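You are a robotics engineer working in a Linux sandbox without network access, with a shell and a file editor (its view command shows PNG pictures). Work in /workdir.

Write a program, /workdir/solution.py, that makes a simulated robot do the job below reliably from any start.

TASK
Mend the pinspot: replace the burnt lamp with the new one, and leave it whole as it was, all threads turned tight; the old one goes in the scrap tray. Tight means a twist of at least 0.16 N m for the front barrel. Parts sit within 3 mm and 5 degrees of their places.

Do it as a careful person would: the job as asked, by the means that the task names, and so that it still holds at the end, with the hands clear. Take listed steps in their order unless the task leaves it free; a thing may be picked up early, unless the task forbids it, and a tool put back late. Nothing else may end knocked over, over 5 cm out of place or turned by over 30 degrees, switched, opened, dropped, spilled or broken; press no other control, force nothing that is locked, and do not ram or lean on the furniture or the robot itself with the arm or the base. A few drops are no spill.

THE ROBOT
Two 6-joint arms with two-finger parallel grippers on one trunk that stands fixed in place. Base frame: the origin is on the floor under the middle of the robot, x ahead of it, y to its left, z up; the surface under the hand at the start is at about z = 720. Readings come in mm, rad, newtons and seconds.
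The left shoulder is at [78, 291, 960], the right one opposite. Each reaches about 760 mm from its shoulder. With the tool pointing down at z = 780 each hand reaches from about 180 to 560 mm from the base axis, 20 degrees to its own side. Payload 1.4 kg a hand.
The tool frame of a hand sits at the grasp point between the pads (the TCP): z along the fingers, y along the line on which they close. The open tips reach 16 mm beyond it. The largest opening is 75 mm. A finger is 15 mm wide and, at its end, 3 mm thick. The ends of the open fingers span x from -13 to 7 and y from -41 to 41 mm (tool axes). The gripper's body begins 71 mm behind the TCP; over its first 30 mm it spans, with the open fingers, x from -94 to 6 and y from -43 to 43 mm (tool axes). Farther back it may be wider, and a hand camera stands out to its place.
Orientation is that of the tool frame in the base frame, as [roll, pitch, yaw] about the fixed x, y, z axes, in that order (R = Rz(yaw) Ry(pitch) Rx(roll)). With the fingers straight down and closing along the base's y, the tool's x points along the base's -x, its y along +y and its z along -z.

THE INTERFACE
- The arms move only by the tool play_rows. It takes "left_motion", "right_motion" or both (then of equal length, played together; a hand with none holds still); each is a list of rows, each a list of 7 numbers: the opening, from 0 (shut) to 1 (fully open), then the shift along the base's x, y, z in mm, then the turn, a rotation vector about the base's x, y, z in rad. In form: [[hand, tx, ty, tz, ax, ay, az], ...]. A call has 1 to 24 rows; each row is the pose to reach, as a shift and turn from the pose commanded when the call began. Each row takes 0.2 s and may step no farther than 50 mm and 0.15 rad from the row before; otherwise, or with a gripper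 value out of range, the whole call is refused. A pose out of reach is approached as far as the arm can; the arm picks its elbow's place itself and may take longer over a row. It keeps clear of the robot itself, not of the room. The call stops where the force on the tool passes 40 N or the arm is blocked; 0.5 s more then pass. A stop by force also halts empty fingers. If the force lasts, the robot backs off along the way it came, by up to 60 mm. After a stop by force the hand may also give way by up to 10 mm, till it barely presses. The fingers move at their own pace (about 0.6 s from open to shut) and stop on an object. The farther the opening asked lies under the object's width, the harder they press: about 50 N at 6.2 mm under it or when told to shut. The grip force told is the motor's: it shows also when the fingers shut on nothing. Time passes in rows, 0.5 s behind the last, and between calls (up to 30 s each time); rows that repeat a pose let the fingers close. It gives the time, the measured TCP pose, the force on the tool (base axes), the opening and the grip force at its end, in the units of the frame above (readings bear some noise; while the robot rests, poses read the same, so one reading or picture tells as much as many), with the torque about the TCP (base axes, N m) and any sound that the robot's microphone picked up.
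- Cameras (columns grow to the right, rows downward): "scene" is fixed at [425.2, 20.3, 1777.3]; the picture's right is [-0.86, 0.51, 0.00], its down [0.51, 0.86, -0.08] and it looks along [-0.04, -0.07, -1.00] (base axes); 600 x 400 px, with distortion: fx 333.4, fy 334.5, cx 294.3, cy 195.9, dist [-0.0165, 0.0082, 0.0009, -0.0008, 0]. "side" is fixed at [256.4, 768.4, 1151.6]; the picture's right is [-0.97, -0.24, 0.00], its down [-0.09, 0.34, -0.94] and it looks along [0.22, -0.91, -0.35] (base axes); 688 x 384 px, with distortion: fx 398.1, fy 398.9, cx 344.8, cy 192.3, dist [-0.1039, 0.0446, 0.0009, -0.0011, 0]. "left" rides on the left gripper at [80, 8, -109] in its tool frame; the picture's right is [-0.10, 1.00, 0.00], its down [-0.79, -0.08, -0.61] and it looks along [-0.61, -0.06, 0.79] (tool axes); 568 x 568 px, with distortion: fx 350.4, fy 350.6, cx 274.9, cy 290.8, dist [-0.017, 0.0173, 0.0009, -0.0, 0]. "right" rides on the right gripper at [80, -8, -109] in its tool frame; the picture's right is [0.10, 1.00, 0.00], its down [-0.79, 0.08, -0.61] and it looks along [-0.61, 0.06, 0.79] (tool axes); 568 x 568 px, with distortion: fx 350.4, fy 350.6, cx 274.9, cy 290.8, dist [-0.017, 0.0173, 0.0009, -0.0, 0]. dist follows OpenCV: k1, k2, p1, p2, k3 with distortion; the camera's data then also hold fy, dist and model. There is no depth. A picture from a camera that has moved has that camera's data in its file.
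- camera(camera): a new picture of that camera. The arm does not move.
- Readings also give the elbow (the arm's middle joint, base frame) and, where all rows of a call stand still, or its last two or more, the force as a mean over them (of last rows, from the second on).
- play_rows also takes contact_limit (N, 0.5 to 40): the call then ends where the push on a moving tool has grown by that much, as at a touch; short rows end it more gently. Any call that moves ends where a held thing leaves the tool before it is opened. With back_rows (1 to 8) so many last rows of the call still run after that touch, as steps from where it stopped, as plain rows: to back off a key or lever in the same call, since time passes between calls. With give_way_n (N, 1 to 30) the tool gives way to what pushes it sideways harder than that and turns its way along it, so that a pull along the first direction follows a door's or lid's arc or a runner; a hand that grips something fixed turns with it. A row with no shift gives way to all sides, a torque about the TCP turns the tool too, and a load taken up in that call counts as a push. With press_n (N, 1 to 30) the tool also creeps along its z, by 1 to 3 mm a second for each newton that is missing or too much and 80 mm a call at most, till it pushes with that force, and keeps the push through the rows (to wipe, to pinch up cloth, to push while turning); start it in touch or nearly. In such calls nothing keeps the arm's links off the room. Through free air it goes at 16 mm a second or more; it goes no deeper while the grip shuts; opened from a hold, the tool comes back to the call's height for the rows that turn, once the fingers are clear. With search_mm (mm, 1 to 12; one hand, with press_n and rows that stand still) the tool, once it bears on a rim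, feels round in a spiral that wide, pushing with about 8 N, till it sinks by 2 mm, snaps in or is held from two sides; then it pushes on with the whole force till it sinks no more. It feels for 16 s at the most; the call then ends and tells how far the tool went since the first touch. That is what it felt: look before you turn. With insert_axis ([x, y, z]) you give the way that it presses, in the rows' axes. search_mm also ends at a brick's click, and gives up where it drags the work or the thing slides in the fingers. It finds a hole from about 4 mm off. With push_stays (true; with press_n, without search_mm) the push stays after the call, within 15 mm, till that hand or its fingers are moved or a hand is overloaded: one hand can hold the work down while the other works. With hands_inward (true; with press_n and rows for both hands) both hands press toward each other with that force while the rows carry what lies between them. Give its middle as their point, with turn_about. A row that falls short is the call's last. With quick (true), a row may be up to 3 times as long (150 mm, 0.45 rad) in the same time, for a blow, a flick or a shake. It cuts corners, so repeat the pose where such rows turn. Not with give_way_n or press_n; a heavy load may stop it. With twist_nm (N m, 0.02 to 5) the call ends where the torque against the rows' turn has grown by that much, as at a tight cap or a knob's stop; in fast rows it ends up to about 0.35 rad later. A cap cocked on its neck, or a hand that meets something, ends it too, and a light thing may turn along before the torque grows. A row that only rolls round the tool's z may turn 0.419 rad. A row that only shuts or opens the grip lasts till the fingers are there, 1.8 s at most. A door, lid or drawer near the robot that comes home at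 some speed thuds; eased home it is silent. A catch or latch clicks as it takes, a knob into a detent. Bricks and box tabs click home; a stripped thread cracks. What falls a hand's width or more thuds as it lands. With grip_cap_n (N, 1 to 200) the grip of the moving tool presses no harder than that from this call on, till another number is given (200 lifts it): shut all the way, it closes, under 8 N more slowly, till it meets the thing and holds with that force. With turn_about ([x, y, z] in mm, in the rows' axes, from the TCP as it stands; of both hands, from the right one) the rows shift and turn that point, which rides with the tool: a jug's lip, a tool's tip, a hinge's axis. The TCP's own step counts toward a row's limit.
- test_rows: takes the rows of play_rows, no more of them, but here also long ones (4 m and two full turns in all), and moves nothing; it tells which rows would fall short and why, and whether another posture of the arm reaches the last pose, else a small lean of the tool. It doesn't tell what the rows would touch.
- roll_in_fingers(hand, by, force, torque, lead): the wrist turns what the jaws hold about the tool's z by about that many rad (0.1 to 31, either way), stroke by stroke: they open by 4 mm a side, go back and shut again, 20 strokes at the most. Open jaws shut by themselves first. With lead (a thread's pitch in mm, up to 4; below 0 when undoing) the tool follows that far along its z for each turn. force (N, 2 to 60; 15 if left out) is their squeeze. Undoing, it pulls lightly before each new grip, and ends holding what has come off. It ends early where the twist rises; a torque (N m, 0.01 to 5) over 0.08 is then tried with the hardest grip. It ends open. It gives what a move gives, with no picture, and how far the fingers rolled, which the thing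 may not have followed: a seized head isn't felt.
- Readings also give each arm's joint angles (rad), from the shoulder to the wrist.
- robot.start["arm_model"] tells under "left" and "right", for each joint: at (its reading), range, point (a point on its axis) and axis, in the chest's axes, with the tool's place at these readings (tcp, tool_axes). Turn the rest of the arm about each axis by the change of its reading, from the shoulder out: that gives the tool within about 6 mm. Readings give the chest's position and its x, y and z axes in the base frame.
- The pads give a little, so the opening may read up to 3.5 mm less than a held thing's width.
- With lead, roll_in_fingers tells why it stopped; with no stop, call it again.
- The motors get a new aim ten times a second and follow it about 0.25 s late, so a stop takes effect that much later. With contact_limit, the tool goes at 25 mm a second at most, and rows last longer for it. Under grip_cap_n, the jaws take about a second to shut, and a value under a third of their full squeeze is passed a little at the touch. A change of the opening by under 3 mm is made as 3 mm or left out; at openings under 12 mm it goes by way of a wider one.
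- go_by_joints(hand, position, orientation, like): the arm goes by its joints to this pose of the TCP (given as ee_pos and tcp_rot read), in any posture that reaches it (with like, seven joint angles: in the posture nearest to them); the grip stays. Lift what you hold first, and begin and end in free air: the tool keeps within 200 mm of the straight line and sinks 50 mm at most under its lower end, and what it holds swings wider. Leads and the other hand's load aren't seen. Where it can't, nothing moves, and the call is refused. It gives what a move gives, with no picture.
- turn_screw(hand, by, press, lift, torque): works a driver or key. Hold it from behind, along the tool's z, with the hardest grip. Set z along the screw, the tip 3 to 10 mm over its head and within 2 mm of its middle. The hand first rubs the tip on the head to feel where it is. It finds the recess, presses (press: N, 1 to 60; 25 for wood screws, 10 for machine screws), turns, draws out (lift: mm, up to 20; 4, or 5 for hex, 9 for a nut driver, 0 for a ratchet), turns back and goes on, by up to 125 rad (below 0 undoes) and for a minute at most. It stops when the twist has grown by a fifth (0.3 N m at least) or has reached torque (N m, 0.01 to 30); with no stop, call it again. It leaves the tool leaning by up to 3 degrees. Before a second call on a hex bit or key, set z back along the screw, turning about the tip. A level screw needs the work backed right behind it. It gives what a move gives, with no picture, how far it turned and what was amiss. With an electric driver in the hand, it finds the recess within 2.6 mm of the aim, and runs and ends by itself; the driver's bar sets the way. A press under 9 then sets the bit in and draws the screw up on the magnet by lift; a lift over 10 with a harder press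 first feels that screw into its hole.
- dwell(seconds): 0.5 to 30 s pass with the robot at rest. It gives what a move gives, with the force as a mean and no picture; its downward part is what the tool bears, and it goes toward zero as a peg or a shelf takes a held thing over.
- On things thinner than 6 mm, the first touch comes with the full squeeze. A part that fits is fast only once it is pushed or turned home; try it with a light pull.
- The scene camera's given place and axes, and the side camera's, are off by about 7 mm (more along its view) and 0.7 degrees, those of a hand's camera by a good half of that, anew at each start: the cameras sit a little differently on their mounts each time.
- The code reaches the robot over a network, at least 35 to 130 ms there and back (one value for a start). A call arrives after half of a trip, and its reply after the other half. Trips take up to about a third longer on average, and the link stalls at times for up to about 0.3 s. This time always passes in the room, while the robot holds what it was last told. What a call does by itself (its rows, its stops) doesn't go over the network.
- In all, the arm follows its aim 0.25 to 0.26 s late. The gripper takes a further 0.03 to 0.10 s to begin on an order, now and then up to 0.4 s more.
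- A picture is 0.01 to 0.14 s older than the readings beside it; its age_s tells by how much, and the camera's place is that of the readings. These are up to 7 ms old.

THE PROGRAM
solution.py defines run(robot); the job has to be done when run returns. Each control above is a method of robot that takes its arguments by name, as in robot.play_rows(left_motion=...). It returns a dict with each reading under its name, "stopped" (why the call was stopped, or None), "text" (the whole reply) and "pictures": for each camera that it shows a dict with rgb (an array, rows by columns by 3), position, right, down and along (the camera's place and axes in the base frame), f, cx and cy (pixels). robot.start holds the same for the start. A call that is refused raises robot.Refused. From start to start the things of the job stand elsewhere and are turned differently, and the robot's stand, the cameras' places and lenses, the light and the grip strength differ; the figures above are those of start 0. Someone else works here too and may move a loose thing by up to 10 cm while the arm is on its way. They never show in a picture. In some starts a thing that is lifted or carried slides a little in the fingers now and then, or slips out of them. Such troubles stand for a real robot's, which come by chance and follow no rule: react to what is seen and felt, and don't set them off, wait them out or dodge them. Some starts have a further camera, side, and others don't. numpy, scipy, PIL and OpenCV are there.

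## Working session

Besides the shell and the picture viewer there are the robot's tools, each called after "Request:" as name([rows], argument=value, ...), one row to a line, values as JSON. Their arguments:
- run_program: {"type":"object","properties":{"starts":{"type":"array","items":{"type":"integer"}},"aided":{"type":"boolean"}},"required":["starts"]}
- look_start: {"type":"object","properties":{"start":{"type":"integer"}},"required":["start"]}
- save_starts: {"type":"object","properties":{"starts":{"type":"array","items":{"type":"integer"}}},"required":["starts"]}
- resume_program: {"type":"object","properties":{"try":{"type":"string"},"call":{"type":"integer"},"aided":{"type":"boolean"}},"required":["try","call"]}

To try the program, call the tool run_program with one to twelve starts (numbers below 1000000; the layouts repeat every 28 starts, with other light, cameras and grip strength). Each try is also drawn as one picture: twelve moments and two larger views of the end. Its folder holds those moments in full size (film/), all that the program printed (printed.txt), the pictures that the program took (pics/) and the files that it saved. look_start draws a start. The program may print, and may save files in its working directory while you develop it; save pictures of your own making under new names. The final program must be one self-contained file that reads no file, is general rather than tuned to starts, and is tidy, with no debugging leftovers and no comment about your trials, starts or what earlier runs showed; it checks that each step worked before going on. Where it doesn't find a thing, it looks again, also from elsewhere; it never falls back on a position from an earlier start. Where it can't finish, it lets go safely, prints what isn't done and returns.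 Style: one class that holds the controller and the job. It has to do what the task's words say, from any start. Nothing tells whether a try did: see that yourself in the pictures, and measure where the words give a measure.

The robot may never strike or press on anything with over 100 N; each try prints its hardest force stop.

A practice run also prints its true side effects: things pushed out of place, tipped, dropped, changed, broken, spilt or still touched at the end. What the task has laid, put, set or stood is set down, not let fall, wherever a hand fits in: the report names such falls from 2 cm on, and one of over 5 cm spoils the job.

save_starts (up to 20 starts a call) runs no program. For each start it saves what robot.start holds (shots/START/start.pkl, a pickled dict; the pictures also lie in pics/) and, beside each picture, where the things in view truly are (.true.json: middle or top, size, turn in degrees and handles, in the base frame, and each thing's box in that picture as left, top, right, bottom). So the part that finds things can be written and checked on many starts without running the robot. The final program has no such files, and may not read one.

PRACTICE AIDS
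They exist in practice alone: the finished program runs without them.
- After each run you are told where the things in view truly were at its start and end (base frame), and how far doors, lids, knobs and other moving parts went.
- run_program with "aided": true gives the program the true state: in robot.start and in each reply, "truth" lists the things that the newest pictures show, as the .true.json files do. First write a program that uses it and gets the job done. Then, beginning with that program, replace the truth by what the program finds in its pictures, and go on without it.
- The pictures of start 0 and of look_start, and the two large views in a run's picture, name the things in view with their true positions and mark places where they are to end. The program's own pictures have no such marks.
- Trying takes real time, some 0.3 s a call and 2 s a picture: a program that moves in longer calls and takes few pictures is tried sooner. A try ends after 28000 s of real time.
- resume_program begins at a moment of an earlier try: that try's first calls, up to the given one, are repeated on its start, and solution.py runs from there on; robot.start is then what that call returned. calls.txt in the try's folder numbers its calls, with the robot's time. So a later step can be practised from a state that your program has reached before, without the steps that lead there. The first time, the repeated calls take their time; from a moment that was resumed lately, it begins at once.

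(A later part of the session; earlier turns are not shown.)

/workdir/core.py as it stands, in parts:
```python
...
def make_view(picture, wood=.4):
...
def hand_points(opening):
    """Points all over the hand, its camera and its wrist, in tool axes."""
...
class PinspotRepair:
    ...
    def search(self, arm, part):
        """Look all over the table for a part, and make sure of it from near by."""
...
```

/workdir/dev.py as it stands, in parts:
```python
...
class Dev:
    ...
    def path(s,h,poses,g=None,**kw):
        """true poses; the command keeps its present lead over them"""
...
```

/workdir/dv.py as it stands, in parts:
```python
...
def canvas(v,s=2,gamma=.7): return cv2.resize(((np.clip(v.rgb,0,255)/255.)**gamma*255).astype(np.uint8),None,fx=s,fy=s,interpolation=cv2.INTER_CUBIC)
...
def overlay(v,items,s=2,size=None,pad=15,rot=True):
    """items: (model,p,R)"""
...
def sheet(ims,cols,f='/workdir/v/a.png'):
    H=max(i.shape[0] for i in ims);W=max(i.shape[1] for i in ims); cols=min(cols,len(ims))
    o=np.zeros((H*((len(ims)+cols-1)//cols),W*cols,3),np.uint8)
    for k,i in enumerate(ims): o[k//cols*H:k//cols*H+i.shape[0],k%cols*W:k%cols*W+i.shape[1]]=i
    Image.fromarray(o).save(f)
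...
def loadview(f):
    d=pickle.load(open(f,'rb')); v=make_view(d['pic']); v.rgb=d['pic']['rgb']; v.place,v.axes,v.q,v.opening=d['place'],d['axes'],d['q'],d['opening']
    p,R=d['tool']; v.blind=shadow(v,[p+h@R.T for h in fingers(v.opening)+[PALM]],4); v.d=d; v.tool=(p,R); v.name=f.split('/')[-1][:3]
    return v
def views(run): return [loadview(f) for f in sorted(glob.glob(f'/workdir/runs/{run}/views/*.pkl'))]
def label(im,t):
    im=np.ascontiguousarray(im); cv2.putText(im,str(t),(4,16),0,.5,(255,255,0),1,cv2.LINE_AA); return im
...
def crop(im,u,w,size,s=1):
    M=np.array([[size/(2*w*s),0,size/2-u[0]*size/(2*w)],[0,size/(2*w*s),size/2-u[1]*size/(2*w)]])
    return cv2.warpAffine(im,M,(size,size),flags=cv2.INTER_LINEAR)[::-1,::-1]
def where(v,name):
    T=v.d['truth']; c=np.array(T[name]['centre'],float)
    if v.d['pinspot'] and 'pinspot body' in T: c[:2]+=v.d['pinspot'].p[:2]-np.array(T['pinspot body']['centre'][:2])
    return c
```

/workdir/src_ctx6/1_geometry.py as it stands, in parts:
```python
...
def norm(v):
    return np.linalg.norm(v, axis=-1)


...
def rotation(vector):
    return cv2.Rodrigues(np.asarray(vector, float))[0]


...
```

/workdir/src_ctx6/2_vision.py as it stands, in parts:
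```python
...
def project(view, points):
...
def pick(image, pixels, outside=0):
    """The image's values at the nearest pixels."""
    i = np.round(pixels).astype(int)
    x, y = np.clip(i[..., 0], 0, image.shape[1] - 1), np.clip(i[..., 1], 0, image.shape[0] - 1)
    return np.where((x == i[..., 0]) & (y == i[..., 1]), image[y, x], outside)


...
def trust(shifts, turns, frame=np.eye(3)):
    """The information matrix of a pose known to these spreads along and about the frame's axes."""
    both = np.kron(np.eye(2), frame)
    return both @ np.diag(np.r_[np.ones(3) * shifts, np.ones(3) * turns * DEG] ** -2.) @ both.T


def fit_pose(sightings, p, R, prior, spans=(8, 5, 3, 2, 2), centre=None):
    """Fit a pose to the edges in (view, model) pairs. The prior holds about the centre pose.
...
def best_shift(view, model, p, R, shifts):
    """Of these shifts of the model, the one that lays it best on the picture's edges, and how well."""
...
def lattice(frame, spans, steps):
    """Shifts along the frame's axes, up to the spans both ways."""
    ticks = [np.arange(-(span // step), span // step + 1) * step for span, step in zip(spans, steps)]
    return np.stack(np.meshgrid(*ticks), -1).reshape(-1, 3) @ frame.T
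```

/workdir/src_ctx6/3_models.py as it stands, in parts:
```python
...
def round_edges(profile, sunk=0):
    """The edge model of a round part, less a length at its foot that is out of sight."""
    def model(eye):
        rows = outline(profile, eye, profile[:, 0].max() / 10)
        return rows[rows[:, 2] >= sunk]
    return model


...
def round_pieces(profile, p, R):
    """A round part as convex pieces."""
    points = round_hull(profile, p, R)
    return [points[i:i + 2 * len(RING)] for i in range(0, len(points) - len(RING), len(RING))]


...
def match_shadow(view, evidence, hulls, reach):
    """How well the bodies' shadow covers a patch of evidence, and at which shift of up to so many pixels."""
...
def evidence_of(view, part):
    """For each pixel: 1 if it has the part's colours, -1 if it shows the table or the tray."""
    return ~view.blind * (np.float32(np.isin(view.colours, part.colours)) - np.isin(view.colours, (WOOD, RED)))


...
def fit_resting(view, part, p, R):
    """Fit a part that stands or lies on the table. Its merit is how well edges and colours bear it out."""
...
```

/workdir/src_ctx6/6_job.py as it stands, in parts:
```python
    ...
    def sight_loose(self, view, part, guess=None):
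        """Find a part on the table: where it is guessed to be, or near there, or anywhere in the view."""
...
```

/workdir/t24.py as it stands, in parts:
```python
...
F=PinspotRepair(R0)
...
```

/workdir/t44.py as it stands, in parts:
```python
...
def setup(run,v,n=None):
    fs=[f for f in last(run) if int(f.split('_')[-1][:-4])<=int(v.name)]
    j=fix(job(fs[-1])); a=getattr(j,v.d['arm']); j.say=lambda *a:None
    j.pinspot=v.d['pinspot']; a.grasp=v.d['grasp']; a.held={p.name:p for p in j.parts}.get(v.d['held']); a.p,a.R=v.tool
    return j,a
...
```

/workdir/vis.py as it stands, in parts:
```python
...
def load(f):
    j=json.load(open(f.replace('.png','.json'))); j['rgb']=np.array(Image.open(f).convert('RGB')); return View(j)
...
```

View /workdir/start0/pics/000_side.png

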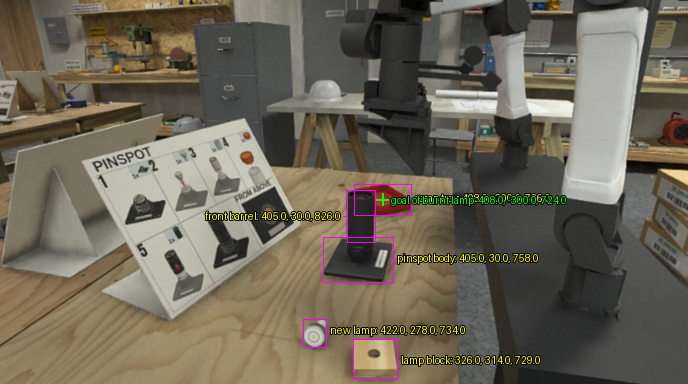

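```bash
cd /workdir; cat > t52.py <<'E'
from t24 import *
import re
o=pickle.load(open('runs/048_start9/probe.pkl','rb')); a=F.right
bad=np.array(['meet the robot' in t for *_,t in o]); short=np.array([int((re.search(r'short by (\d+)',t) or [0,0])[1]) for *_,t in o])
print(len(o),bad.sum(),(short>0).sum())
H=[p+hand_points(75)@R.T for p,R,*_ in o]
res=[]
for X0 in range(100,300,10):
    low=np.array([np.r_[h[h[:,0]<X0,2],2000].min() for h in H])
    for Z0 in range(720,960,10):
        pred=low<Z0; res.append(((pred!=bad).sum(),(bad&~pred).sum(),(pred&~bad).sum(),X0,Z0))
for r in sorted(res)[:6]: print(r)
print([r for r in sorted(res,key=lambda r:r[1]*6+r[2])][:6])
_,_,_,X0,Z0=sorted(res)[0]
low=np.array([np.r_[h[h[:,0]<X0,2],2000].min() for h in H])
for (p,R,lean,turn,q,t),b,l,s in zip(o,bad,low,short):
    if b!=(l<Z0): print(p,lean,turn,b,s,round(l))
E
python3 t52.py | head -60; python3 - <<'E'
import sys; sys.path.insert(0,'/workdir')
from core import *
import pickle
s=pickle.load(open('/workdir/shots/0/start.pkl','rb')); v=make_view(s['pictures']['scene'])
cv2.imwrite('/workdir/v/a.png',cv2.resize(np.asarray(s['pictures']['scene']['rgb'])[...,::-1],None,fx=1.5,fy=1.5))
E
```

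```text
270 64 64
(np.int64(27), np.int64(8), np.int64(19), 150, 850)
(np.int64(27), np.int64(8), np.int64(19), 150, 860)
(np.int64(27), np.int64(8), np.int64(19), 150, 870)
(np.int64(27), np.int64(22), np.int64(5), 160, 810)
(np.int64(27), np.int64(22), np.int64(5), 160, 820)
(np.int64(27), np.int64(26), np.int64(1), 150, 840)
[(np.int64(34), np.int64(5), np.int64(29), 160, 850), (np.int64(37), np.int64(5), np.int64(32), 160, 860), (np.int64(40), np.int64(5), np.int64(35), 160, 870), (np.int64(27), np.int64(8), np.int64(19), 150, 850), (np.int64(27), np.int64(8), np.int64(19), 150, 860), (np.int64(27), np.int64(8), np.int64(19), 150, 870)]
[ 250. -200.  750.] 0 0 False 0 846
[ 210. -200.  750.] 0 40 True 36 2000
[250. -20. 750.] 25 0 False 0 793
[210. -20. 750.] 45 40 True 47 2000
[ 210. -110.  750.] 45 40 True 55 2000
[210. -20. 850.] 0 40 True 3 914
[ 210. -300.  850.] 0 0 True 33 946
[ 210. -200.  850.] 25 0 True 41 893
[ 250. -300.  850.] 25 0 True 50 893
[ 210. -300.  850.] 25 0 True 77 893
[290. -20. 850.] 45 -40 False 0 844
[250. -20. 850.] 45 -40 False 0 844
[210. -20. 850.] 45 -40 False 0 844
[250. -20. 850.] 45 0 False 0 844
[210. -20. 850.] 45 0 False 0 844
[ 290. -110.  850.] 45 -40 False 0 844
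[ 250. -110.  850.] 45 -40 False 0 844
[ 210. -110.  850.] 45 -40 False 0 844
[ 250. -110.  850.] 45 0 False 0 844
[ 210. -110.  850.] 45 0 False 0 844
[ 290. -200.  850.] 45 -40 False 0 844
[ 250. -200.  850.] 45 -40 False 0 844
[ 290. -200.  850.] 45 0 False 0 844
[ 250. -200.  850.] 45 0 False 0 844
[ 250. -300.  850.] 45 -40 False 0 844
[ 290. -300.  850.] 45 0 False 0 844
[ 250. -300.  850.] 45 40 False 0 844
```

```bash
cd /workdir; cat >> t52.py <<'E'
print('----',a.points.round(0).tolist())
np.set_printoptions(precision=0,suppress=True)
for (p,R,lean,turn,q,t),b,h,s in zip(o,bad,H,short):
    if p[2]==750 and p[1]>-150 and (b or p[0]<300 and h[:,0].min()<170):
        print(p,lean,turn,b,s,[int(np.r_[h[h[:,0]<X,2],999].min()) for X in (130,150,170,190,210)])
E
python3 t52.py | sed -n '/----/,$p'
```

```text
---- [[60.0, -300.0, 919.0], [75.0, -286.0, 960.0], [123.0, -242.0, 1216.0], [308.0, -70.0, 1230.0], [336.0, -44.0, 1155.0], [307.0, -71.0, 1120.0]]
[250. -20. 750.] 0 -40 True 7 [999, 846, 846, 846, 846]
[210. -20. 750.] 0 -40 True 7 [846, 846, 846, 736, 734]
[250. -20. 750.] 0 0 False 0 [999, 999, 846, 846, 759]
[210. -20. 750.] 0 0 True 29 [999, 846, 750, 734, 734]
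[210. -20. 750.] 0 40 True 50 [999, 814, 749, 734, 734]
[ 250. -110.  750.] 0 -40 True 6 [999, 846, 846, 846, 846]
[ 210. -110.  750.] 0 -40 True 7 [846, 846, 846, 804, 734]
[ 250. -110.  750.] 0 0 False 0 [999, 999, 846, 846, 779]
[ 210. -110.  750.] 0 0 True 18 [846, 846, 769, 734, 734]
[ 210. -110.  750.] 0 40 True 43 [999, 814, 745, 734, 734]
[290. -20. 750.] 25 -40 True 44 [999, 811, 793, 793, 793]
[250. -20. 750.] 25 -40 True 49 [793, 793, 793, 793, 786]
[210. -20. 750.] 25 -40 True 51 [793, 793, 782, 742, 733]
[250. -20. 750.] 25 0 False 0 [999, 793, 793, 786, 751]
[210. -20. 750.] 25 0 True 57 [793, 786, 747, 733, 733]
[210. -20. 750.] 25 40 True 50 [999, 835, 757, 733, 733]
[ 290. -110.  750.] 25 -40 True 41 [999, 811, 793, 793, 793]
[ 250. -110.  750.] 25 -40 True 47 [793, 793, 793, 793, 793]
[ 210. -110.  750.] 25 -40 True 47 [793, 793, 792, 759, 733]
[ 290. -110.  750.] 25 0 False 0 [999, 999, 793, 793, 793]
[ 250. -110.  750.] 25 0 True 45 [811, 793, 793, 792, 759]
[ 210. -110.  750.] 25 0 True 49 [793, 786, 755, 733, 733]
[ 210. -110.  750.] 25 40 True 48 [999, 835, 742, 733, 733]
[290. -20. 750.] 45 -40 True 76 [772, 744, 744, 744, 744]
[250. -20. 750.] 45 -40 True 78 [744, 744, 744, 744, 744]
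[210. -20. 750.] 45 -40 True 82 [744, 744, 744, 744, 734]
[290. -20. 750.] 45 0 False 0 [999, 873, 758, 744, 744]
[250. -20. 750.] 45 0 True 76 [772, 744, 744, 744, 744]
[210. -20. 750.] 45 0 True 81 [744, 744, 744, 734, 734]
[210. -20. 750.] 45 40 True 47 [999, 999, 744, 734, 734]
[ 290. -110.  750.] 45 -40 True 70 [772, 744, 744, 744, 744]
[ 250. -110.  750.] 45 -40 True 72 [744, 744, 744, 744, 744]
[ 210. -110.  750.] 45 -40 True 76 [744, 744, 744, 744, 734]
[ 290. -110.  750.] 45 0 True 64 [873, 772, 744, 744, 744]
[ 250. -110.  750.] 45 0 True 72 [744, 744, 744, 744, 744]
[ 210. -110.  750.] 45 40 True 55 [999, 999, 741, 734, 734]
```

View /workdir/v/a.png

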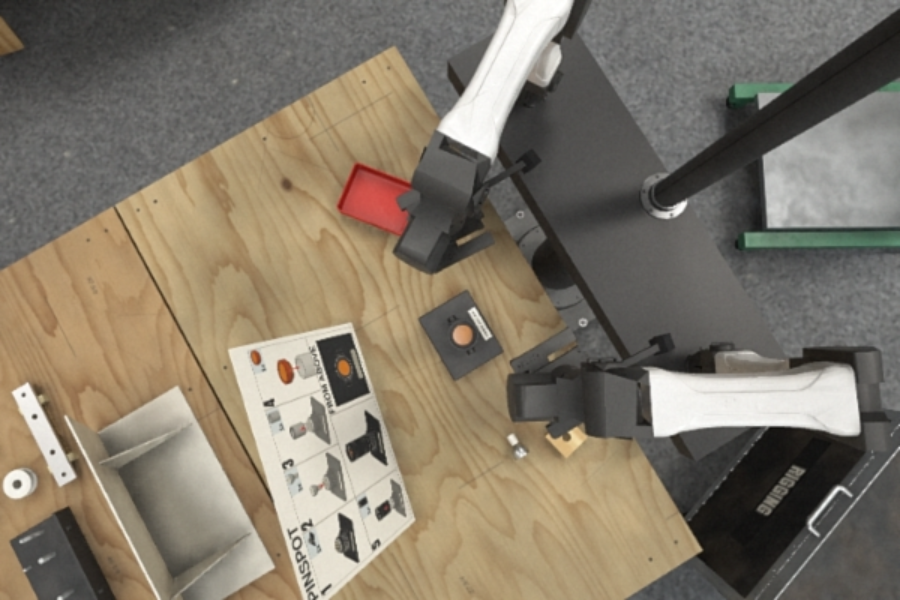

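```bash
cd /workdir; cat ed.py; grep -n -i -E "short|meet|reach" runs/047_start37/calls.txt | head -5 | cut -c1-300; head -3 runs/047_start37/calls.txt | cut -c1-300; grep -n -E "Setback|TRUTH|state" runs/047_start42/log.txt | cut -c1-170 | head -30
```

```text
def sub(f,a,b):
    s=open(f).read(); assert s.count(a)==1,(f,a,s.count(a)); open(f,'w').write(s.replace(a,b))
def between(f,a,b,new):
    s=open(f).read(); assert s.count(a)==1,(f,a,s.count(a)); i=s.index(a); j=s.index(b,i) if b else len(s); open(f,'w').write(s[:i]+new+s[j:])
G,V,M,Rb,J='src/1_geometry.py','src/2_vision.py','src/3_models.py','src/5_robot.py','src/6_job.py'
1 3.4 s play_rows
2 6.4 s play_rows
3 6.5 s camera
2:[33 t60 c9] state ['burnt lamp', 'lens tube', 'front barrel'] held [None, None] scrapped False tight False
3:[37 t69 c10] state ['burnt lamp', 'lens tube', 'front barrel'] held [None, None] scrapped False tight False
5:[68 t125 c16] state ['burnt lamp', 'lens tube', 'front barrel'] held [None, None] scrapped False tight False
21:[161 t325 c19] state ['burnt lamp', 'lens tube'] held [None, 'front barrel'] scrapped False tight False
23:[169 t341 c20] state ['burnt lamp', 'lens tube'] held [None, None] scrapped False tight False
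26:[181 t363 c20] state ['burnt lamp'] held [None, 'lens tube'] scrapped False tight False
28:[189 t379 c21] state ['burnt lamp'] held [None, None] scrapped False tight False
37:[214 t436 c22] state [] held [None, 'burnt lamp'] scrapped False tight False
40:[230 t471 c25] state [] held [None, None] scrapped True tight False
41:[238 t490 c25] state [] held ['new lamp', None] scrapped True tight False
74:[279 t550 c29] state ['new lamp'] held [None, None] scrapped True tight False
82:[294 t583 c29] state ['new lamp'] held [None, None] scrapped True tight False
83:Setback: the lens tube is not where it was.
84:[304 t602 c30] state ['new lamp'] held [None, None] scrapped True tight False
85:[311 t617 c31] state ['new lamp'] held [None, 'lens tube'] scrapped True tight False
104:[335 t659 c32] state ['new lamp', 'lens tube'] held [None, None] scrapped True tight False
105:[348 t682 c32] state ['new lamp', 'lens tube'] held [None, 'front barrel'] scrapped True tight False
131:[377 t734 c34] state ['new lamp', 'lens tube', 'front barrel'] held [None, None] scrapped True tight False
153:[468 t927 c36] state ['new lamp', 'lens tube', 'front barrel'] held [None, None] scrapped True tight True
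154:[469 t932 c36] state ['new lamp', 'lens tube', 'front barrel'] held [None, None] scrapped True tight True
```

```bash
cd /workdir; cat dv.py t30.py t24.py t44.py; ls runs/047_start42/views | tr '\n' ' '
```

```text
"""dev helpers"""
import pickle,json,glob
from core import *
from PIL import Image
np.set_printoptions(precision=2,suppress=True,linewidth=170)
def canvas(v,s=2,gamma=.7): return cv2.resize(((np.clip(v.rgb,0,255)/255.)**gamma*255).astype(np.uint8),None,fx=s,fy=s,interpolation=cv2.INTER_CUBIC)
def dots(im,us,col=(0,255,0),s=2):
    for u in us:
        if abs(u).max()<5000: cv2.circle(im,(int(round((u[0]+.5)*s-.5)),int(round((u[1]+.5)*s-.5))),1,col,-1)
def overlay(v,items,s=2,size=None,pad=15,rot=True):
    """items: (model,p,R)"""
    im=canvas(v,s); U=[]
    for m,p,R in items:
        P,u,n,k=image_edges(v,m,p,R)
        if not len(u): continue
        d,ok=find_edges(v,u,n,k,2); ok&=abs(d)<1
        dots(im,u[ok],(0,255,0),s); dots(im,u[~ok],(255,0,0),s); U.append(u)
    if U and size:
        U=np.vstack(U); c=(U.min(0)+U.max(0))/2; w=max((U.max(0)-U.min(0)).max()/2+pad,30)
        M=np.array([[size/(2*w*s),0,size/2-c[0]*size/(2*w)],[0,size/(2*w*s),size/2-c[1]*size/(2*w)]])
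        im=cv2.warpAffine(im,M,(size,size),flags=cv2.INTER_AREA)
    elif size: im=cv2.resize(im,(size,size),interpolation=cv2.INTER_AREA)
    return im[::-1,::-1] if rot else im
def sheet(ims,cols,f='/workdir/v/a.png'):
    H=max(i.shape[0] for i in ims);W=max(i.shape[1] for i in ims); cols=min(cols,len(ims))
    o=np.zeros((H*((len(ims)+cols-1)//cols),W*cols,3),np.uint8)
    for k,i in enumerate(ims): o[k//cols*H:k//cols*H+i.shape[0],k%cols*W:k%cols*W+i.shape[1]]=i
    Image.fromarray(o).save(f)
def loadpic(f):
    j=json.load(open(f.replace('.png','.json'))); j['rgb']=np.array(Image.open(f).convert('RGB')); return j

def loadview(f):
    d=pickle.load(open(f,'rb')); v=make_view(d['pic']); v.rgb=d['pic']['rgb']; v.place,v.axes,v.q,v.opening=d['place'],d['axes'],d['q'],d['opening']
    p,R=d['tool']; v.blind=shadow(v,[p+h@R.T for h in fingers(v.opening)+[PALM]],4); v.d=d; v.tool=(p,R); v.name=f.split('/')[-1][:3]
    return v
def views(run): return [loadview(f) for f in sorted(glob.glob(f'/workdir/runs/{run}/views/*.pkl'))]
def label(im,t):
    im=np.ascontiguousarray(im); cv2.putText(im,str(t),(4,16),0,.5,(255,255,0),1,cv2.LINE_AA); return im
PAL=np.array([[0,0,0],[170,130,70],[50,50,90],[255,255,255],[255,200,0],[255,0,0]],np.uint8)
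def crop(im,u,w,size,s=1):
    M=np.array([[size/(2*w*s),0,size/2-u[0]*size/(2*w)],[0,size/(2*w*s),size/2-u[1]*size/(2*w)]])
    return cv2.warpAffine(im,M,(size,size),flags=cv2.INTER_LINEAR)[::-1,::-1]
def where(v,name):
    T=v.d['truth']; c=np.array(T[name]['centre'],float)
    if v.d['pinspot'] and 'pinspot body' in T: c[:2]+=v.d['pinspot'].p[:2]-np.array(T['pinspot body']['centre'][:2])
    return c
from dv import *
import sys
run=sys.argv[1]; lo,hi=int(sys.argv[2]),int(sys.argv[3]); size=int(sys.argv[4]) if len(sys.argv)>4 else 400
vs=[v for v in views(run) if lo<=int(v.name)<=hi]
sheet([label(cv2.resize(canvas(v,1),(size,size),interpolation=cv2.INTER_AREA)[::-1,::-1],v.name+v.d['arm'][0]) for v in vs],3 if size>350 else 4)
print([v.name for v in vs])
from dv import *
import wrap,time
def job(f):
    n,d=pickle.load(open(f,'rb')); j=wrap.Job.__new__(wrap.Job); j.__dict__.update(d)
    fresh=PinspotRepair.__new__(PinspotRepair)
    return j
class R0:
    start=pickle.load(open('shots/4/start.pkl','rb'))
F=PinspotRepair(R0)
def fix(j):
    for k in('barrel','stack','lamp','burnt'):
        p=getattr(j,k); pose=p.pose; vars(p).update(vars(getattr(F,k))); p.pose=pose
    return j
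if __name__=='__main__':
    j=fix(job('runs/030_start1/state_154.pkl')); ims=[]
    for v in views('031_start1')+views('030_start1')[-2:-1]:
        j=fix(job('runs/030_start1/state_154.pkl')); a=j.right; g0=a.grasp.p; t=time.time()
        f=j.sight_grasp(a,v); print(v.name,g0,a.grasp.p,round(f.score,2),f.p[2]+46,v.d['truth']['front barrel']['centre'],time.time()-t)
    j=fix(job('runs/030_start4/state_263.pkl'))
    for v in views('030_start4'):
        if int(v.name)>176 and v.d['arm']=='right':
            for part in (j.stack,j.barrel):
                c=where(v,part.name); 
                if not pick(~v.blind,project(v,c),False): continue
                for g in (part.pose,None):
                    f=j.sight_loose(v,part,g); print(v.name,part.name,'guess' if g else 'free',f and ((f.p-c)[:2],round(f.score,2),f.count,round(colour_share(v,part,f.p,f.R),2)))
    j=fix(job('runs/030_start19/state_215.pkl')); a=j.left
    for c in (0,14,7,-14): print(c,np.array(j.azimuths(a,((52,0),(108,0),(85,c*DEG))))/DEG)
from t41 import *
import glob,os,re
def setup(run,v,n=None):
    fs=[f for f in last(run) if int(f.split('_')[-1][:-4])<=int(v.name)]
    j=fix(job(fs[-1])); a=getattr(j,v.d['arm']); j.say=lambda *a:None
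    j.pinspot=v.d['pinspot']; a.grasp=v.d['grasp']; a.held={p.name:p for p in j.parts}.get(v.d['held']); a.p,a.R=v.tool
    return j,a
def cases(runs,name):
    for run in runs:
        log=open(f'runs/{run}/log.txt').read()
        for n in re.findall(r'\[(\d+) t\d+ c\d+\]   line up',log):
            f=f'runs/{run}/views/{int(n):03d}.pkl'
            if os.path.exists(f) and pickle.load(open(f,'rb'))['held']==name: yield run,loadview(f)
RUNS=[os.path.basename(r) for r in sorted(glob.glob('runs/04[24]_start*'))]
if __name__=='__main__':
  for run,v in cases(RUNS,'new lamp'):
    j,a=setup(run,v); j.sight_grasp(a,v); j.sight_pinspot(a,v)
    p,R=j.held_pose(a); T=v.d['truth']; e=(p+R[:,2]*23.35-j.pinspot.p-j.pinspot.R[:,2]*38)-(np.array(T['new lamp']['centre'])-T['pinspot body']['centre'])
    print(run,v.name,'lean',round(j.upright_lean(a)/DEG),'h',round(j.foot_height(a)-75.6),'err',e@rotation(UP*j.azimuth(a)),'tilt',round(np.arccos(R[2,2])/DEG,1),T['new lamp']['tilt'],'pin',j.pinspot.count,round(j.pinspot.score,2))
003.pkl 005.pkl 007.pkl 009.pkl 011.pkl 013.pkl 015.pkl 017.pkl 019.pkl 021.pkl 023.pkl 025.pkl 027.pkl 029.pkl 031.pkl 033.pkl 035.pkl 037.pkl 040.pkl 042.pkl 044.pkl 046.pkl 048.pkl 050.pkl 052.pkl 054.pkl 056.pkl 058.pkl 060.pkl 062.pkl 064.pkl 066.pkl 068.pkl 070.pkl 078.pkl 087.pkl 096.pkl 104.pkl 112.pkl 121.pkl 131.pkl 142.pkl 152.pkl 161.pkl 163.pkl 169.pkl 171.pkl 181.pkl 183.pkl 189.pkl 191.pkl 214.pkl 218.pkl 220.pkl 222.pkl 224.pkl 230.pkl 233.pkl 241.pkl 242.pkl 243.pkl 245.pkl 246.pkl 256.pkl 257.pkl 260.pkl 261.pkl 274.pkl 275.pkl 279.pkl 282.pkl 297.pkl 300.pkl 302.pkl 304.pkl 306.pkl 313.pkl 315.pkl 335.pkl 337.pkl 350.pkl 352.pkl 377.pkl 379.pkl 389.pkl 398.pkl 407.pkl 416.pkl 424.pkl 432.pkl 441.pkl 449.pkl 458.pkl 
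```

```bash
cd /workdir; cat > t53.py <<'E'
from t44 import *
run='047_start42'; ims=[]
for n in (189,297,304,306):
    v=loadview(f'runs/{run}/views/{n}.pkl'); j,a=setup(run,v); part=j.stack; g=job(f'runs/{run}/state_294.pkl').stack.pose
    c=where(v,'lens tube'); 
    shift = best_shift(v, round_edges(part.profile), g.p, g.R, lattice(np.eye(3), (6, 6, 0), (1, 1, 1)))[0]
    f=fit_resting(v,part,g.p+shift,g.R); col=match_shadow(v, evidence_of(v, part), round_pieces(part.coloured, f.p, f.R), 0)[0]
    print(n,c,g.p,f.p,round(f.score,2),f.count,round(col,2))
    ims+=[overlay(v,[(round_edges(STACK),f.p,f.R)],size=300,pad=40)]
    ims+=[crop(PAL[v.colours*~v.blind],project(v,c),150,300)]
sheet(ims,4)
E
python3 t53.py
```

```text
189 [379.9 -99.5 747. ] [ 381.6 -100.   718.3] [ 381.5 -100.2  718.3] 0.63 92 0.6
297 [379.3 -99.9 747. ] [ 381.6 -100.   718.3] [ 382.7 -104.9  717.4] 0.15 22 0.44
304 [379.5 -99.4 747. ] [ 381.6 -100.   718.3] [ 379.9 -100.2  718.4] 0.63 93 0.85
306 [379.5 -99.4 747. ] [ 381.6 -100.   718.3] [ 382.  -100.1  717.9] 0.6 88 0.62
```

View /workdir/v/a.png

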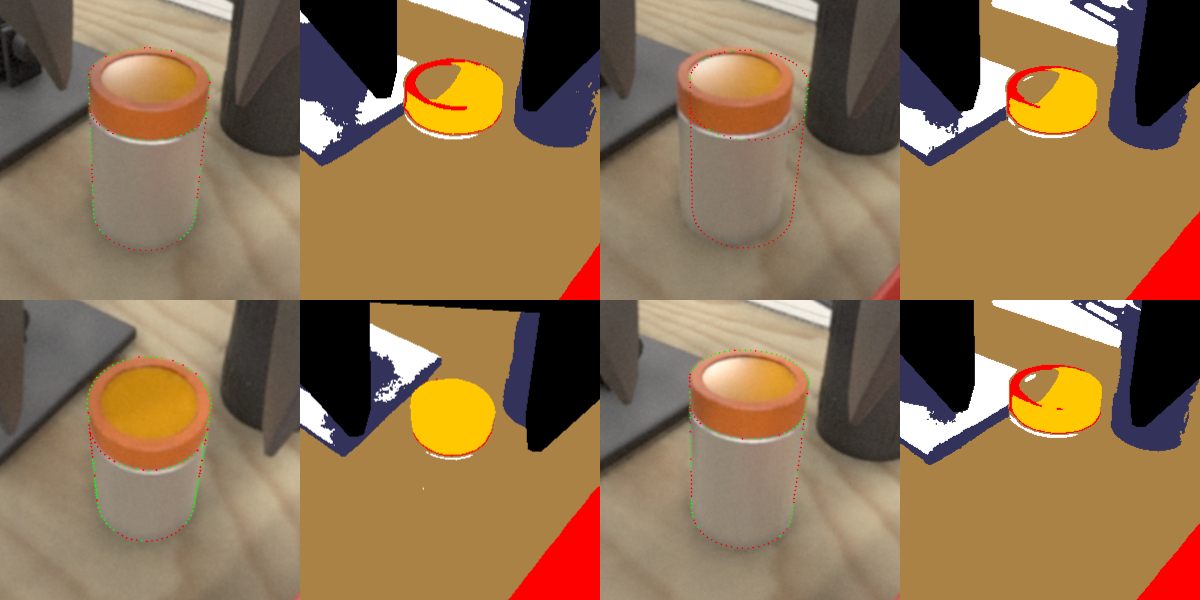

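```bash
cd /workdir; cat > t54.py <<'E'
from t44 import *
ims=[]
for run,name,lo in (('047_start32','lens tube',182),('036_start13','front barrel',150)):
    k=0
    for v in views(run):
        if int(v.name)<lo or name not in v.d['truth']: continue
        T=v.d['truth'][name]
        if not 60<T['tilt']<120: continue
        c=where(v,name)
        if not pick(~v.blind,project(v,c),False) or (c-v.place)@v.axes[:,2]<0: continue
        d=norm(c-v.place); w=350*75/d
        print(run,v.name,T['centre'],T['tilt'],T['yaw'],round(d))
        ims+=[label(crop(canvas(v,1),project(v,c),w,200),v.name)]
        rgb=cv2.GaussianBlur(np.float32(v.rgb),(0,0),1.2); warm=np.log(rgb[...,0]+6)-np.log(rgb[...,2]+6)
        ims+=[crop(np.uint8(np.clip(128+(v.wood-warm)*600,0,255))[...,None].repeat(3,2),project(v,c),w,200)]
        k+=1
        if k==6: break
sheet(ims,6)
E
python3 t54.py
```

```text
047_start32 190 [391.0, -112.0, 743.0] 90 36.0 352
047_start32 192 [391.0, -112.0, 743.0] 90 36.0 431
047_start32 194 [391.0, -112.0, 743.0] 90 36.0 356
047_start32 196 [391.0, -112.0, 743.0] 90 36.0 252
047_start32 202 [391.0, -112.0, 743.0] 90 36.0 357
047_start32 208 [391.0, -112.0, 743.0] 90 36.0 247
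036_start13 307 [486.0, -181.0, 748.0] 90 71.0 255
036_start13 309 [486.0, -181.0, 748.0] 90 71.0 395
036_start13 311 [486.0, -181.0, 748.0] 90 71.0 266
036_start13 314 [486.0, -181.0, 748.0] 90 71.0 254
036_start13 317 [486.0, -181.0, 748.0] 90 71.0 255
036_start13 320 [486.0, -181.0, 748.0] 90 71.0 253
```

View /workdir/v/a.png

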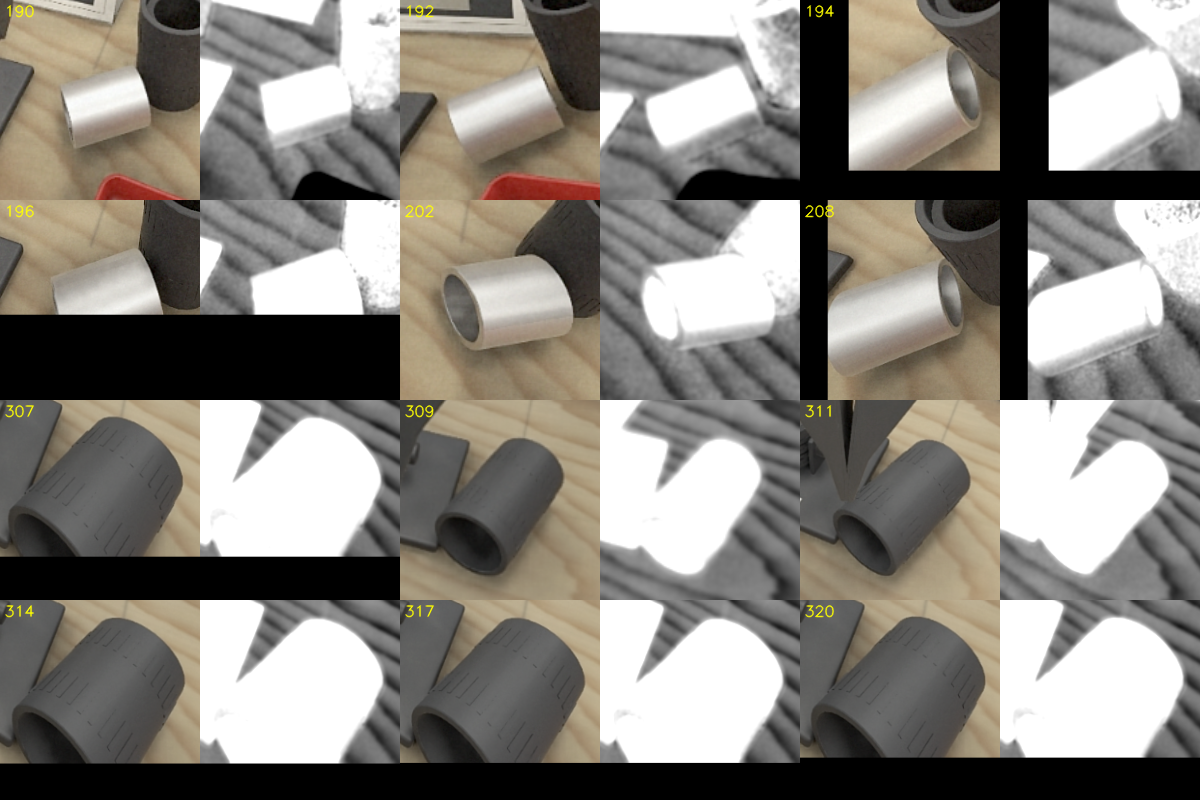

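```bash
cd /workdir; grep -n -E "grasp|TRUTH|Setback|heard|state" runs/047_start32/log.txt | sed -n 5,16p | cut -c1-170; grep -n -E "grasp|TRUTH|Setback|heard|state" runs/036_start27/log.txt | sed -n 5,16p | cut -c1-170; cat > t55.py <<'E'
from t44 import *
ims=[]
for run,lo,hi in (('047_start32',178,215),('036_start27',175,200)):
    k=0
    for v in views(run):
        name='amber filter lens'
        if not lo<=int(v.name)<=hi or name not in v.d['truth']: continue
        T=v.d['truth'][name]; c=where(v,name)
        if not pick(np.ones_like(v.blind),project(v,c),False) or (c-v.place)@v.axes[:,2]<0: continue
        d=norm(c-v.place); w=350*60/d
        print(run,v.name,T['centre'],T['tilt'],T['size'],round(d),v.d['held'],v.d['truth']['lens tube']['centre'])
        ims+=[label(crop(canvas(v,1),project(v,c),w,240),v.name)]
        k+=1
        if k==(7 if '47' in run else 3): break
sheet(ims,5)
E
python3 t55.py
```

```text
21:[162 t318 c19] state ['burnt lamp', 'lens tube'] held [None, 'front barrel'] scrapped False tight False
22:[165 t326 c19]   grasp 0.82 [24.1  0.1 49.4] [-23.6   0.1 -52.2]
23:[171 t336 c20] state ['burnt lamp', 'lens tube'] held [None, None] scrapped False tight False
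24:[180 t354 c20]   grasp 0.92 [10.4  0.1 24.6] [-24.4   0.3 -51.9]
26:[180 t354 c20] state ['burnt lamp'] held [None, 'lens tube'] scrapped False tight False
27:     181 heard thud
28:[182 t360 c21]   grasp 0.68 [-3.9  0.3 11. ] [ -9.4   0.3 -56.5]
29:[188 t372 c21] state ['burnt lamp'] held [None, None] scrapped False tight False
30:Setback: the lens tube is nowhere in sight.
31:Setback: the lens tube is nowhere in sight.
32:Setback: the lens tube is nowhere in sight.
33:Setback: the lens tube is nowhere in sight.
22:[171 t350 c20] state ['burnt lamp', 'lens tube'] held [None, None] scrapped False tight False
24:[185 t375 c21] state ['burnt lamp'] held [None, 'lens tube'] scrapped False tight False
25:Setback: there is no place to set the lens tube down.
26:Setback: there is no place to set the lens tube down.
27:Setback: there is no place to set the lens tube down.
28:Setback: there is no place to set the lens tube down.
29:Setback: there is no place to set the lens tube down.
30:Setback: there is no place to set the lens tube down.
047_start32 180 [355.0, 31.0, 908.0] 1 [45.0, 45.0, 20.0] 112 lens tube [354.0, 29.0, 878.0]
047_start32 182 [468.0, -257.0, 798.0] 5 [45.0, 45.0, 20.0] 128 lens tube [391.0, -112.0, 743.0]
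047_start32 188 [461.0, -258.0, 730.0] 0 [45.0, 45.0, 20.0] 178 None [391.0, -112.0, 743.0]
047_start32 190 [461.0, -258.0, 730.0] 0 [45.0, 45.0, 20.0] 405 None [391.0, -112.0, 743.0]
047_start32 192 [461.0, -258.0, 730.0] 0 [45.0, 45.0, 20.0] 438 None [391.0, -112.0, 743.0]
047_start32 194 [461.0, -258.0, 730.0] 0 [45.0, 45.0, 20.0] 337 None [391.0, -112.0, 743.0]
047_start32 196 [461.0, -258.0, 730.0] 0 [45.0, 45.0, 20.0] 320 None [391.0, -112.0, 743.0]
036_start27 185 [506.0, 31.0, 872.0] 8 [45.0, 45.0, 20.0] 134 lens tube [504.0, 30.0, 832.0]
036_start27 188 [423.0, -23.0, 926.0] 6 [45.0, 45.0, 20.0] 133 lens tube [505.0, 30.0, 817.0]
036_start27 191 [419.0, -26.0, 921.0] 6 [45.0, 45.0, 20.0] 132 lens tube [505.0, 30.0, 817.0]
```

View /workdir/v/a.png

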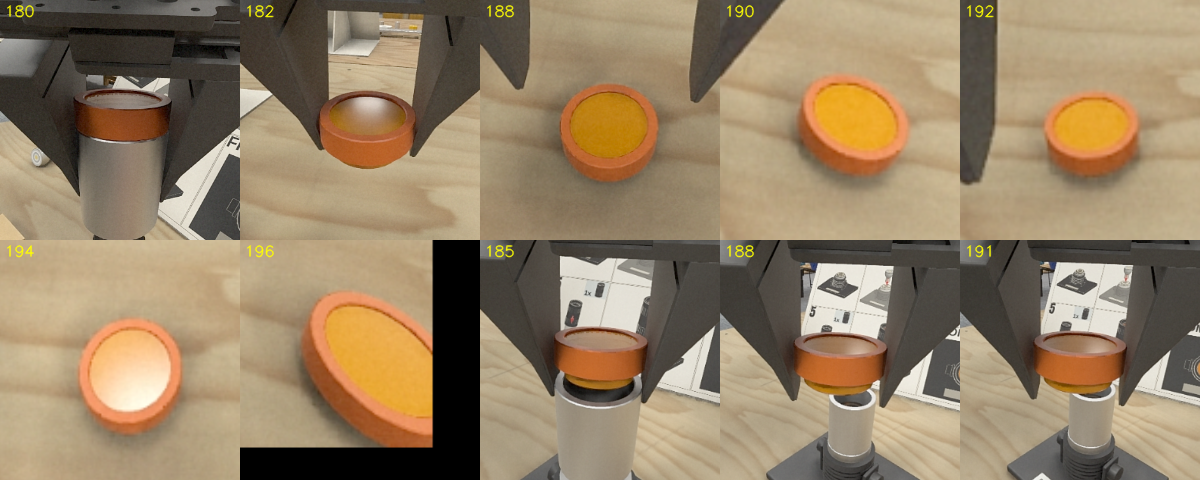

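```bash
cd /workdir; cat > t56.py <<'E'
from t44 import *
L=np.array([[0,0,0],[15,0,1],[17.3,3,1],[17.3,6.7,0],[22.5,6.7,1],[22.5,19.2,1],[21.7,20,1],[17.6,20,2],[0,20,0]])
ims=[]
for run,n in (('036_start27',188),('047_start32',182),('047_start32',188)):
    v=loadview(f'runs/{run}/views/{n}.pkl'); c=where(v,'amber filter lens'); m=round_edges(L); R=np.eye(3); p=c-UP*10
    p=p+best_shift(v,m,p,R,lattice(np.eye(3),(6,6,6),(1,1,1)))[0]
    f=fit_pose([(v,m)],p,R,trust(5,6)); print(n,f.p,c,f.score,f.count,f.R[:,2],(f.p-v.tool[0])@v.tool[1])
    ims+=[overlay(v,[(m,f.p,f.R)],s=4,size=400,pad=8)]
sheet(ims,3)
E
python3 t56.py
```

```text
188 [403.  -34.9 915. ] [405.6 -32.8 926. ] 0.5204081632653061 51 [0.1 0.  1. ] [-0.3  0.2  4.8]
182 [ 461.4 -263.9  784.9] [ 467.  -258.9  798. ] 0.5824175824175825 53 [-0. -0.  1.] [ 5.8 -0.  11.7]
188 [ 455.5 -265.5  717.1] [ 460.  -259.9  730. ] 0.7786885245901639 95 [-0.  0.  1.] [ 2.1 -0.6 72.9]
```

View /workdir/v/a.png

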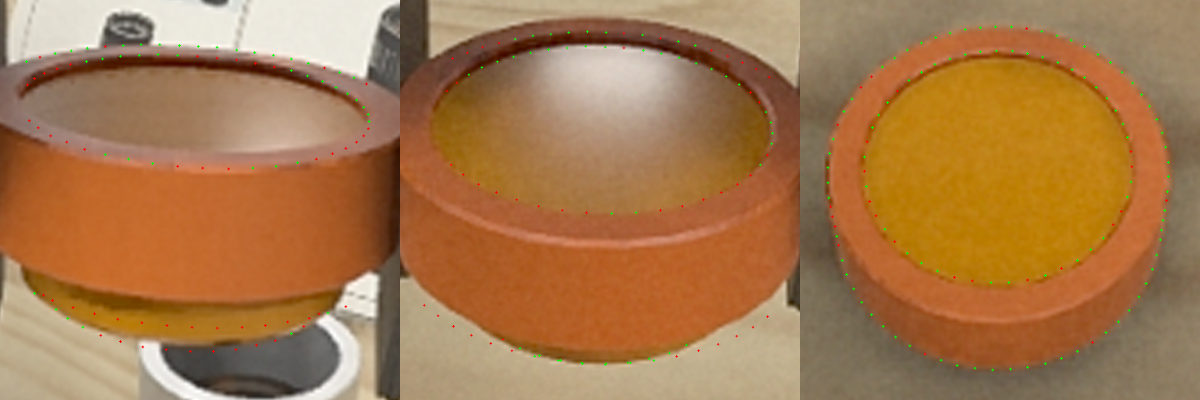

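```bash
cd /workdir; cat > t56.py <<'E'
from t44 import *
from itertools import product
def prof(rs,ls,ch,top,ri): return np.array([[0,0,0],[rs-ch,0,1],[rs,ch,1],[rs,ls,0],[22.5,ls,1],[22.5,top-.8,1],[21.7,top,1],[ri,top,2],[0,top,0]])
V=[]
for run,n in (('036_start27',188),('036_start27',191),('047_start32',182),('047_start32',188)):
    v=loadview(f'runs/{run}/views/{n}.pkl'); c=where(v,'amber filter lens'); m=round_edges(prof(17.3,6.7,1,20,17.6)); R=np.eye(3); p=c-UP*10
    p=p+best_shift(v,m,p,R,lattice(np.eye(3),(6,6,6),(1,1,1)))[0]; V.append((v,fit_pose([(v,m)],p,R,trust(5,6))))
res=[]
for a in product((17,17.8),(5,6,7),(.3,1.5),(19,20),(17.6,18.3)):
    m=round_edges(prof(*a)); fs=[max((fit_pose([(v,m)],f.p,rotation(v.tool[1][:,1]*t*DEG)@f.R,trust(5,6)) for t in (0,5,-5)),key=lambda f:f.score) for v,f in V]
    res.append((round(sum(f.score for f in fs),2),a,fs))
res.sort(key=lambda r:-r[0])
for r in res[:6]: print(r[:2],[round(f.score,2) for f in r[2]])
m=round_edges(prof(*res[0][1]))
sheet([overlay(v,[(m,f.p,f.R)],s=4,size=330,pad=22) for (v,_),f in list(zip(V,res[0][2]))[1:]],3)
E
python3 t56.py
```

```text
(2.93, (17, 7, 0.3, 20, 18.3)) [0.77, 0.76, 0.62, 0.77]
(2.91, (17, 7, 0.3, 20, 17.6)) [0.72, 0.69, 0.7, 0.8]
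(2.87, (17.8, 7, 1.5, 20, 17.6)) [0.75, 0.7, 0.63, 0.8]
(2.86, (17.8, 7, 0.3, 20, 17.6)) [0.77, 0.61, 0.68, 0.8]
(2.86, (17.8, 7, 1.5, 19, 17.6)) [0.79, 0.64, 0.58, 0.84]
(2.85, (17.8, 5, 0.3, 19, 17.6)) [0.79, 0.6, 0.67, 0.8]
```

View /workdir/v/a.png

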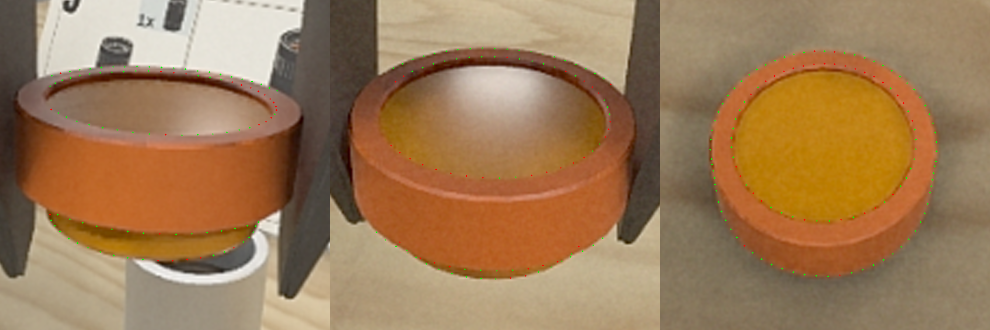

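```bash
cd /workdir; cat > t57.py <<'E'
from t44 import *
ims=[]
for run in ('047_start42','047_start32','047_start36'):
  k=0
  for v in views(run):
    if v.d['held'] or v.d['arm']!='right' or 'front barrel' not in v.d['truth'] or v.d['truth']['front barrel']['centre'][2]>770: continue
    j,a=setup(run,v); c=where(v,'front barrel')
    if not pick(~v.blind,project(v,c+UP*46),False): continue
    f=j.sight_loose(v,j.barrel,Record(p=c-UP*46,R=np.eye(3)))
    if not f: continue
    top=f.p+UP*92; d=norm(top-v.place)
    print(run,v.name,round(d),round(np.arccos((v.place-top)[2]/d)/DEG),[int(np.median(pick(v.grey,project(v,top+RING*r)))) for r in (26,24,22,20,18,16,12,6)])
    ims+=[label(crop(canvas(v,1),project(v,top),350*36/d,200),v.name)]; k+=1
    if k==4: break
sheet(ims,6)
E
python3 t57.py
```

```text
047_start42 169 155 56 [50, 46, 21, 15, 15, 14, 14, 16]
047_start42 241 293 61 [72, 56, 19, 14, 13, 11, 8, 9]
047_start42 243 292 61 [74, 57, 20, 14, 14, 12, 10, 10]
047_start42 246 292 61 [67, 55, 22, 11, 11, 10, 8, 10]
047_start32 171 142 56 [44, 45, 15, 11, 11, 11, 12, 13]
047_start32 190 321 44 [72, 61, 17, 13, 13, 14, 15, 12]
047_start32 194 288 37 [77, 73, 20, 17, 13, 22, 14, 15]
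047_start32 196 220 42 [67, 58, 16, 14, 14, 12, 13, 9]
047_start36 176 157 55 [57, 53, 20, 15, 15, 15, 15, 15]
047_start36 193 155 70 [65, 41, 1, 1, 5, 11, 13, 13]
047_start36 195 263 29 [70, 63, 29, 23, 34, 27, 13, 13]
047_start36 197 127 22 [55, 49, 23, 21, 25, 16, 3, 3]
```

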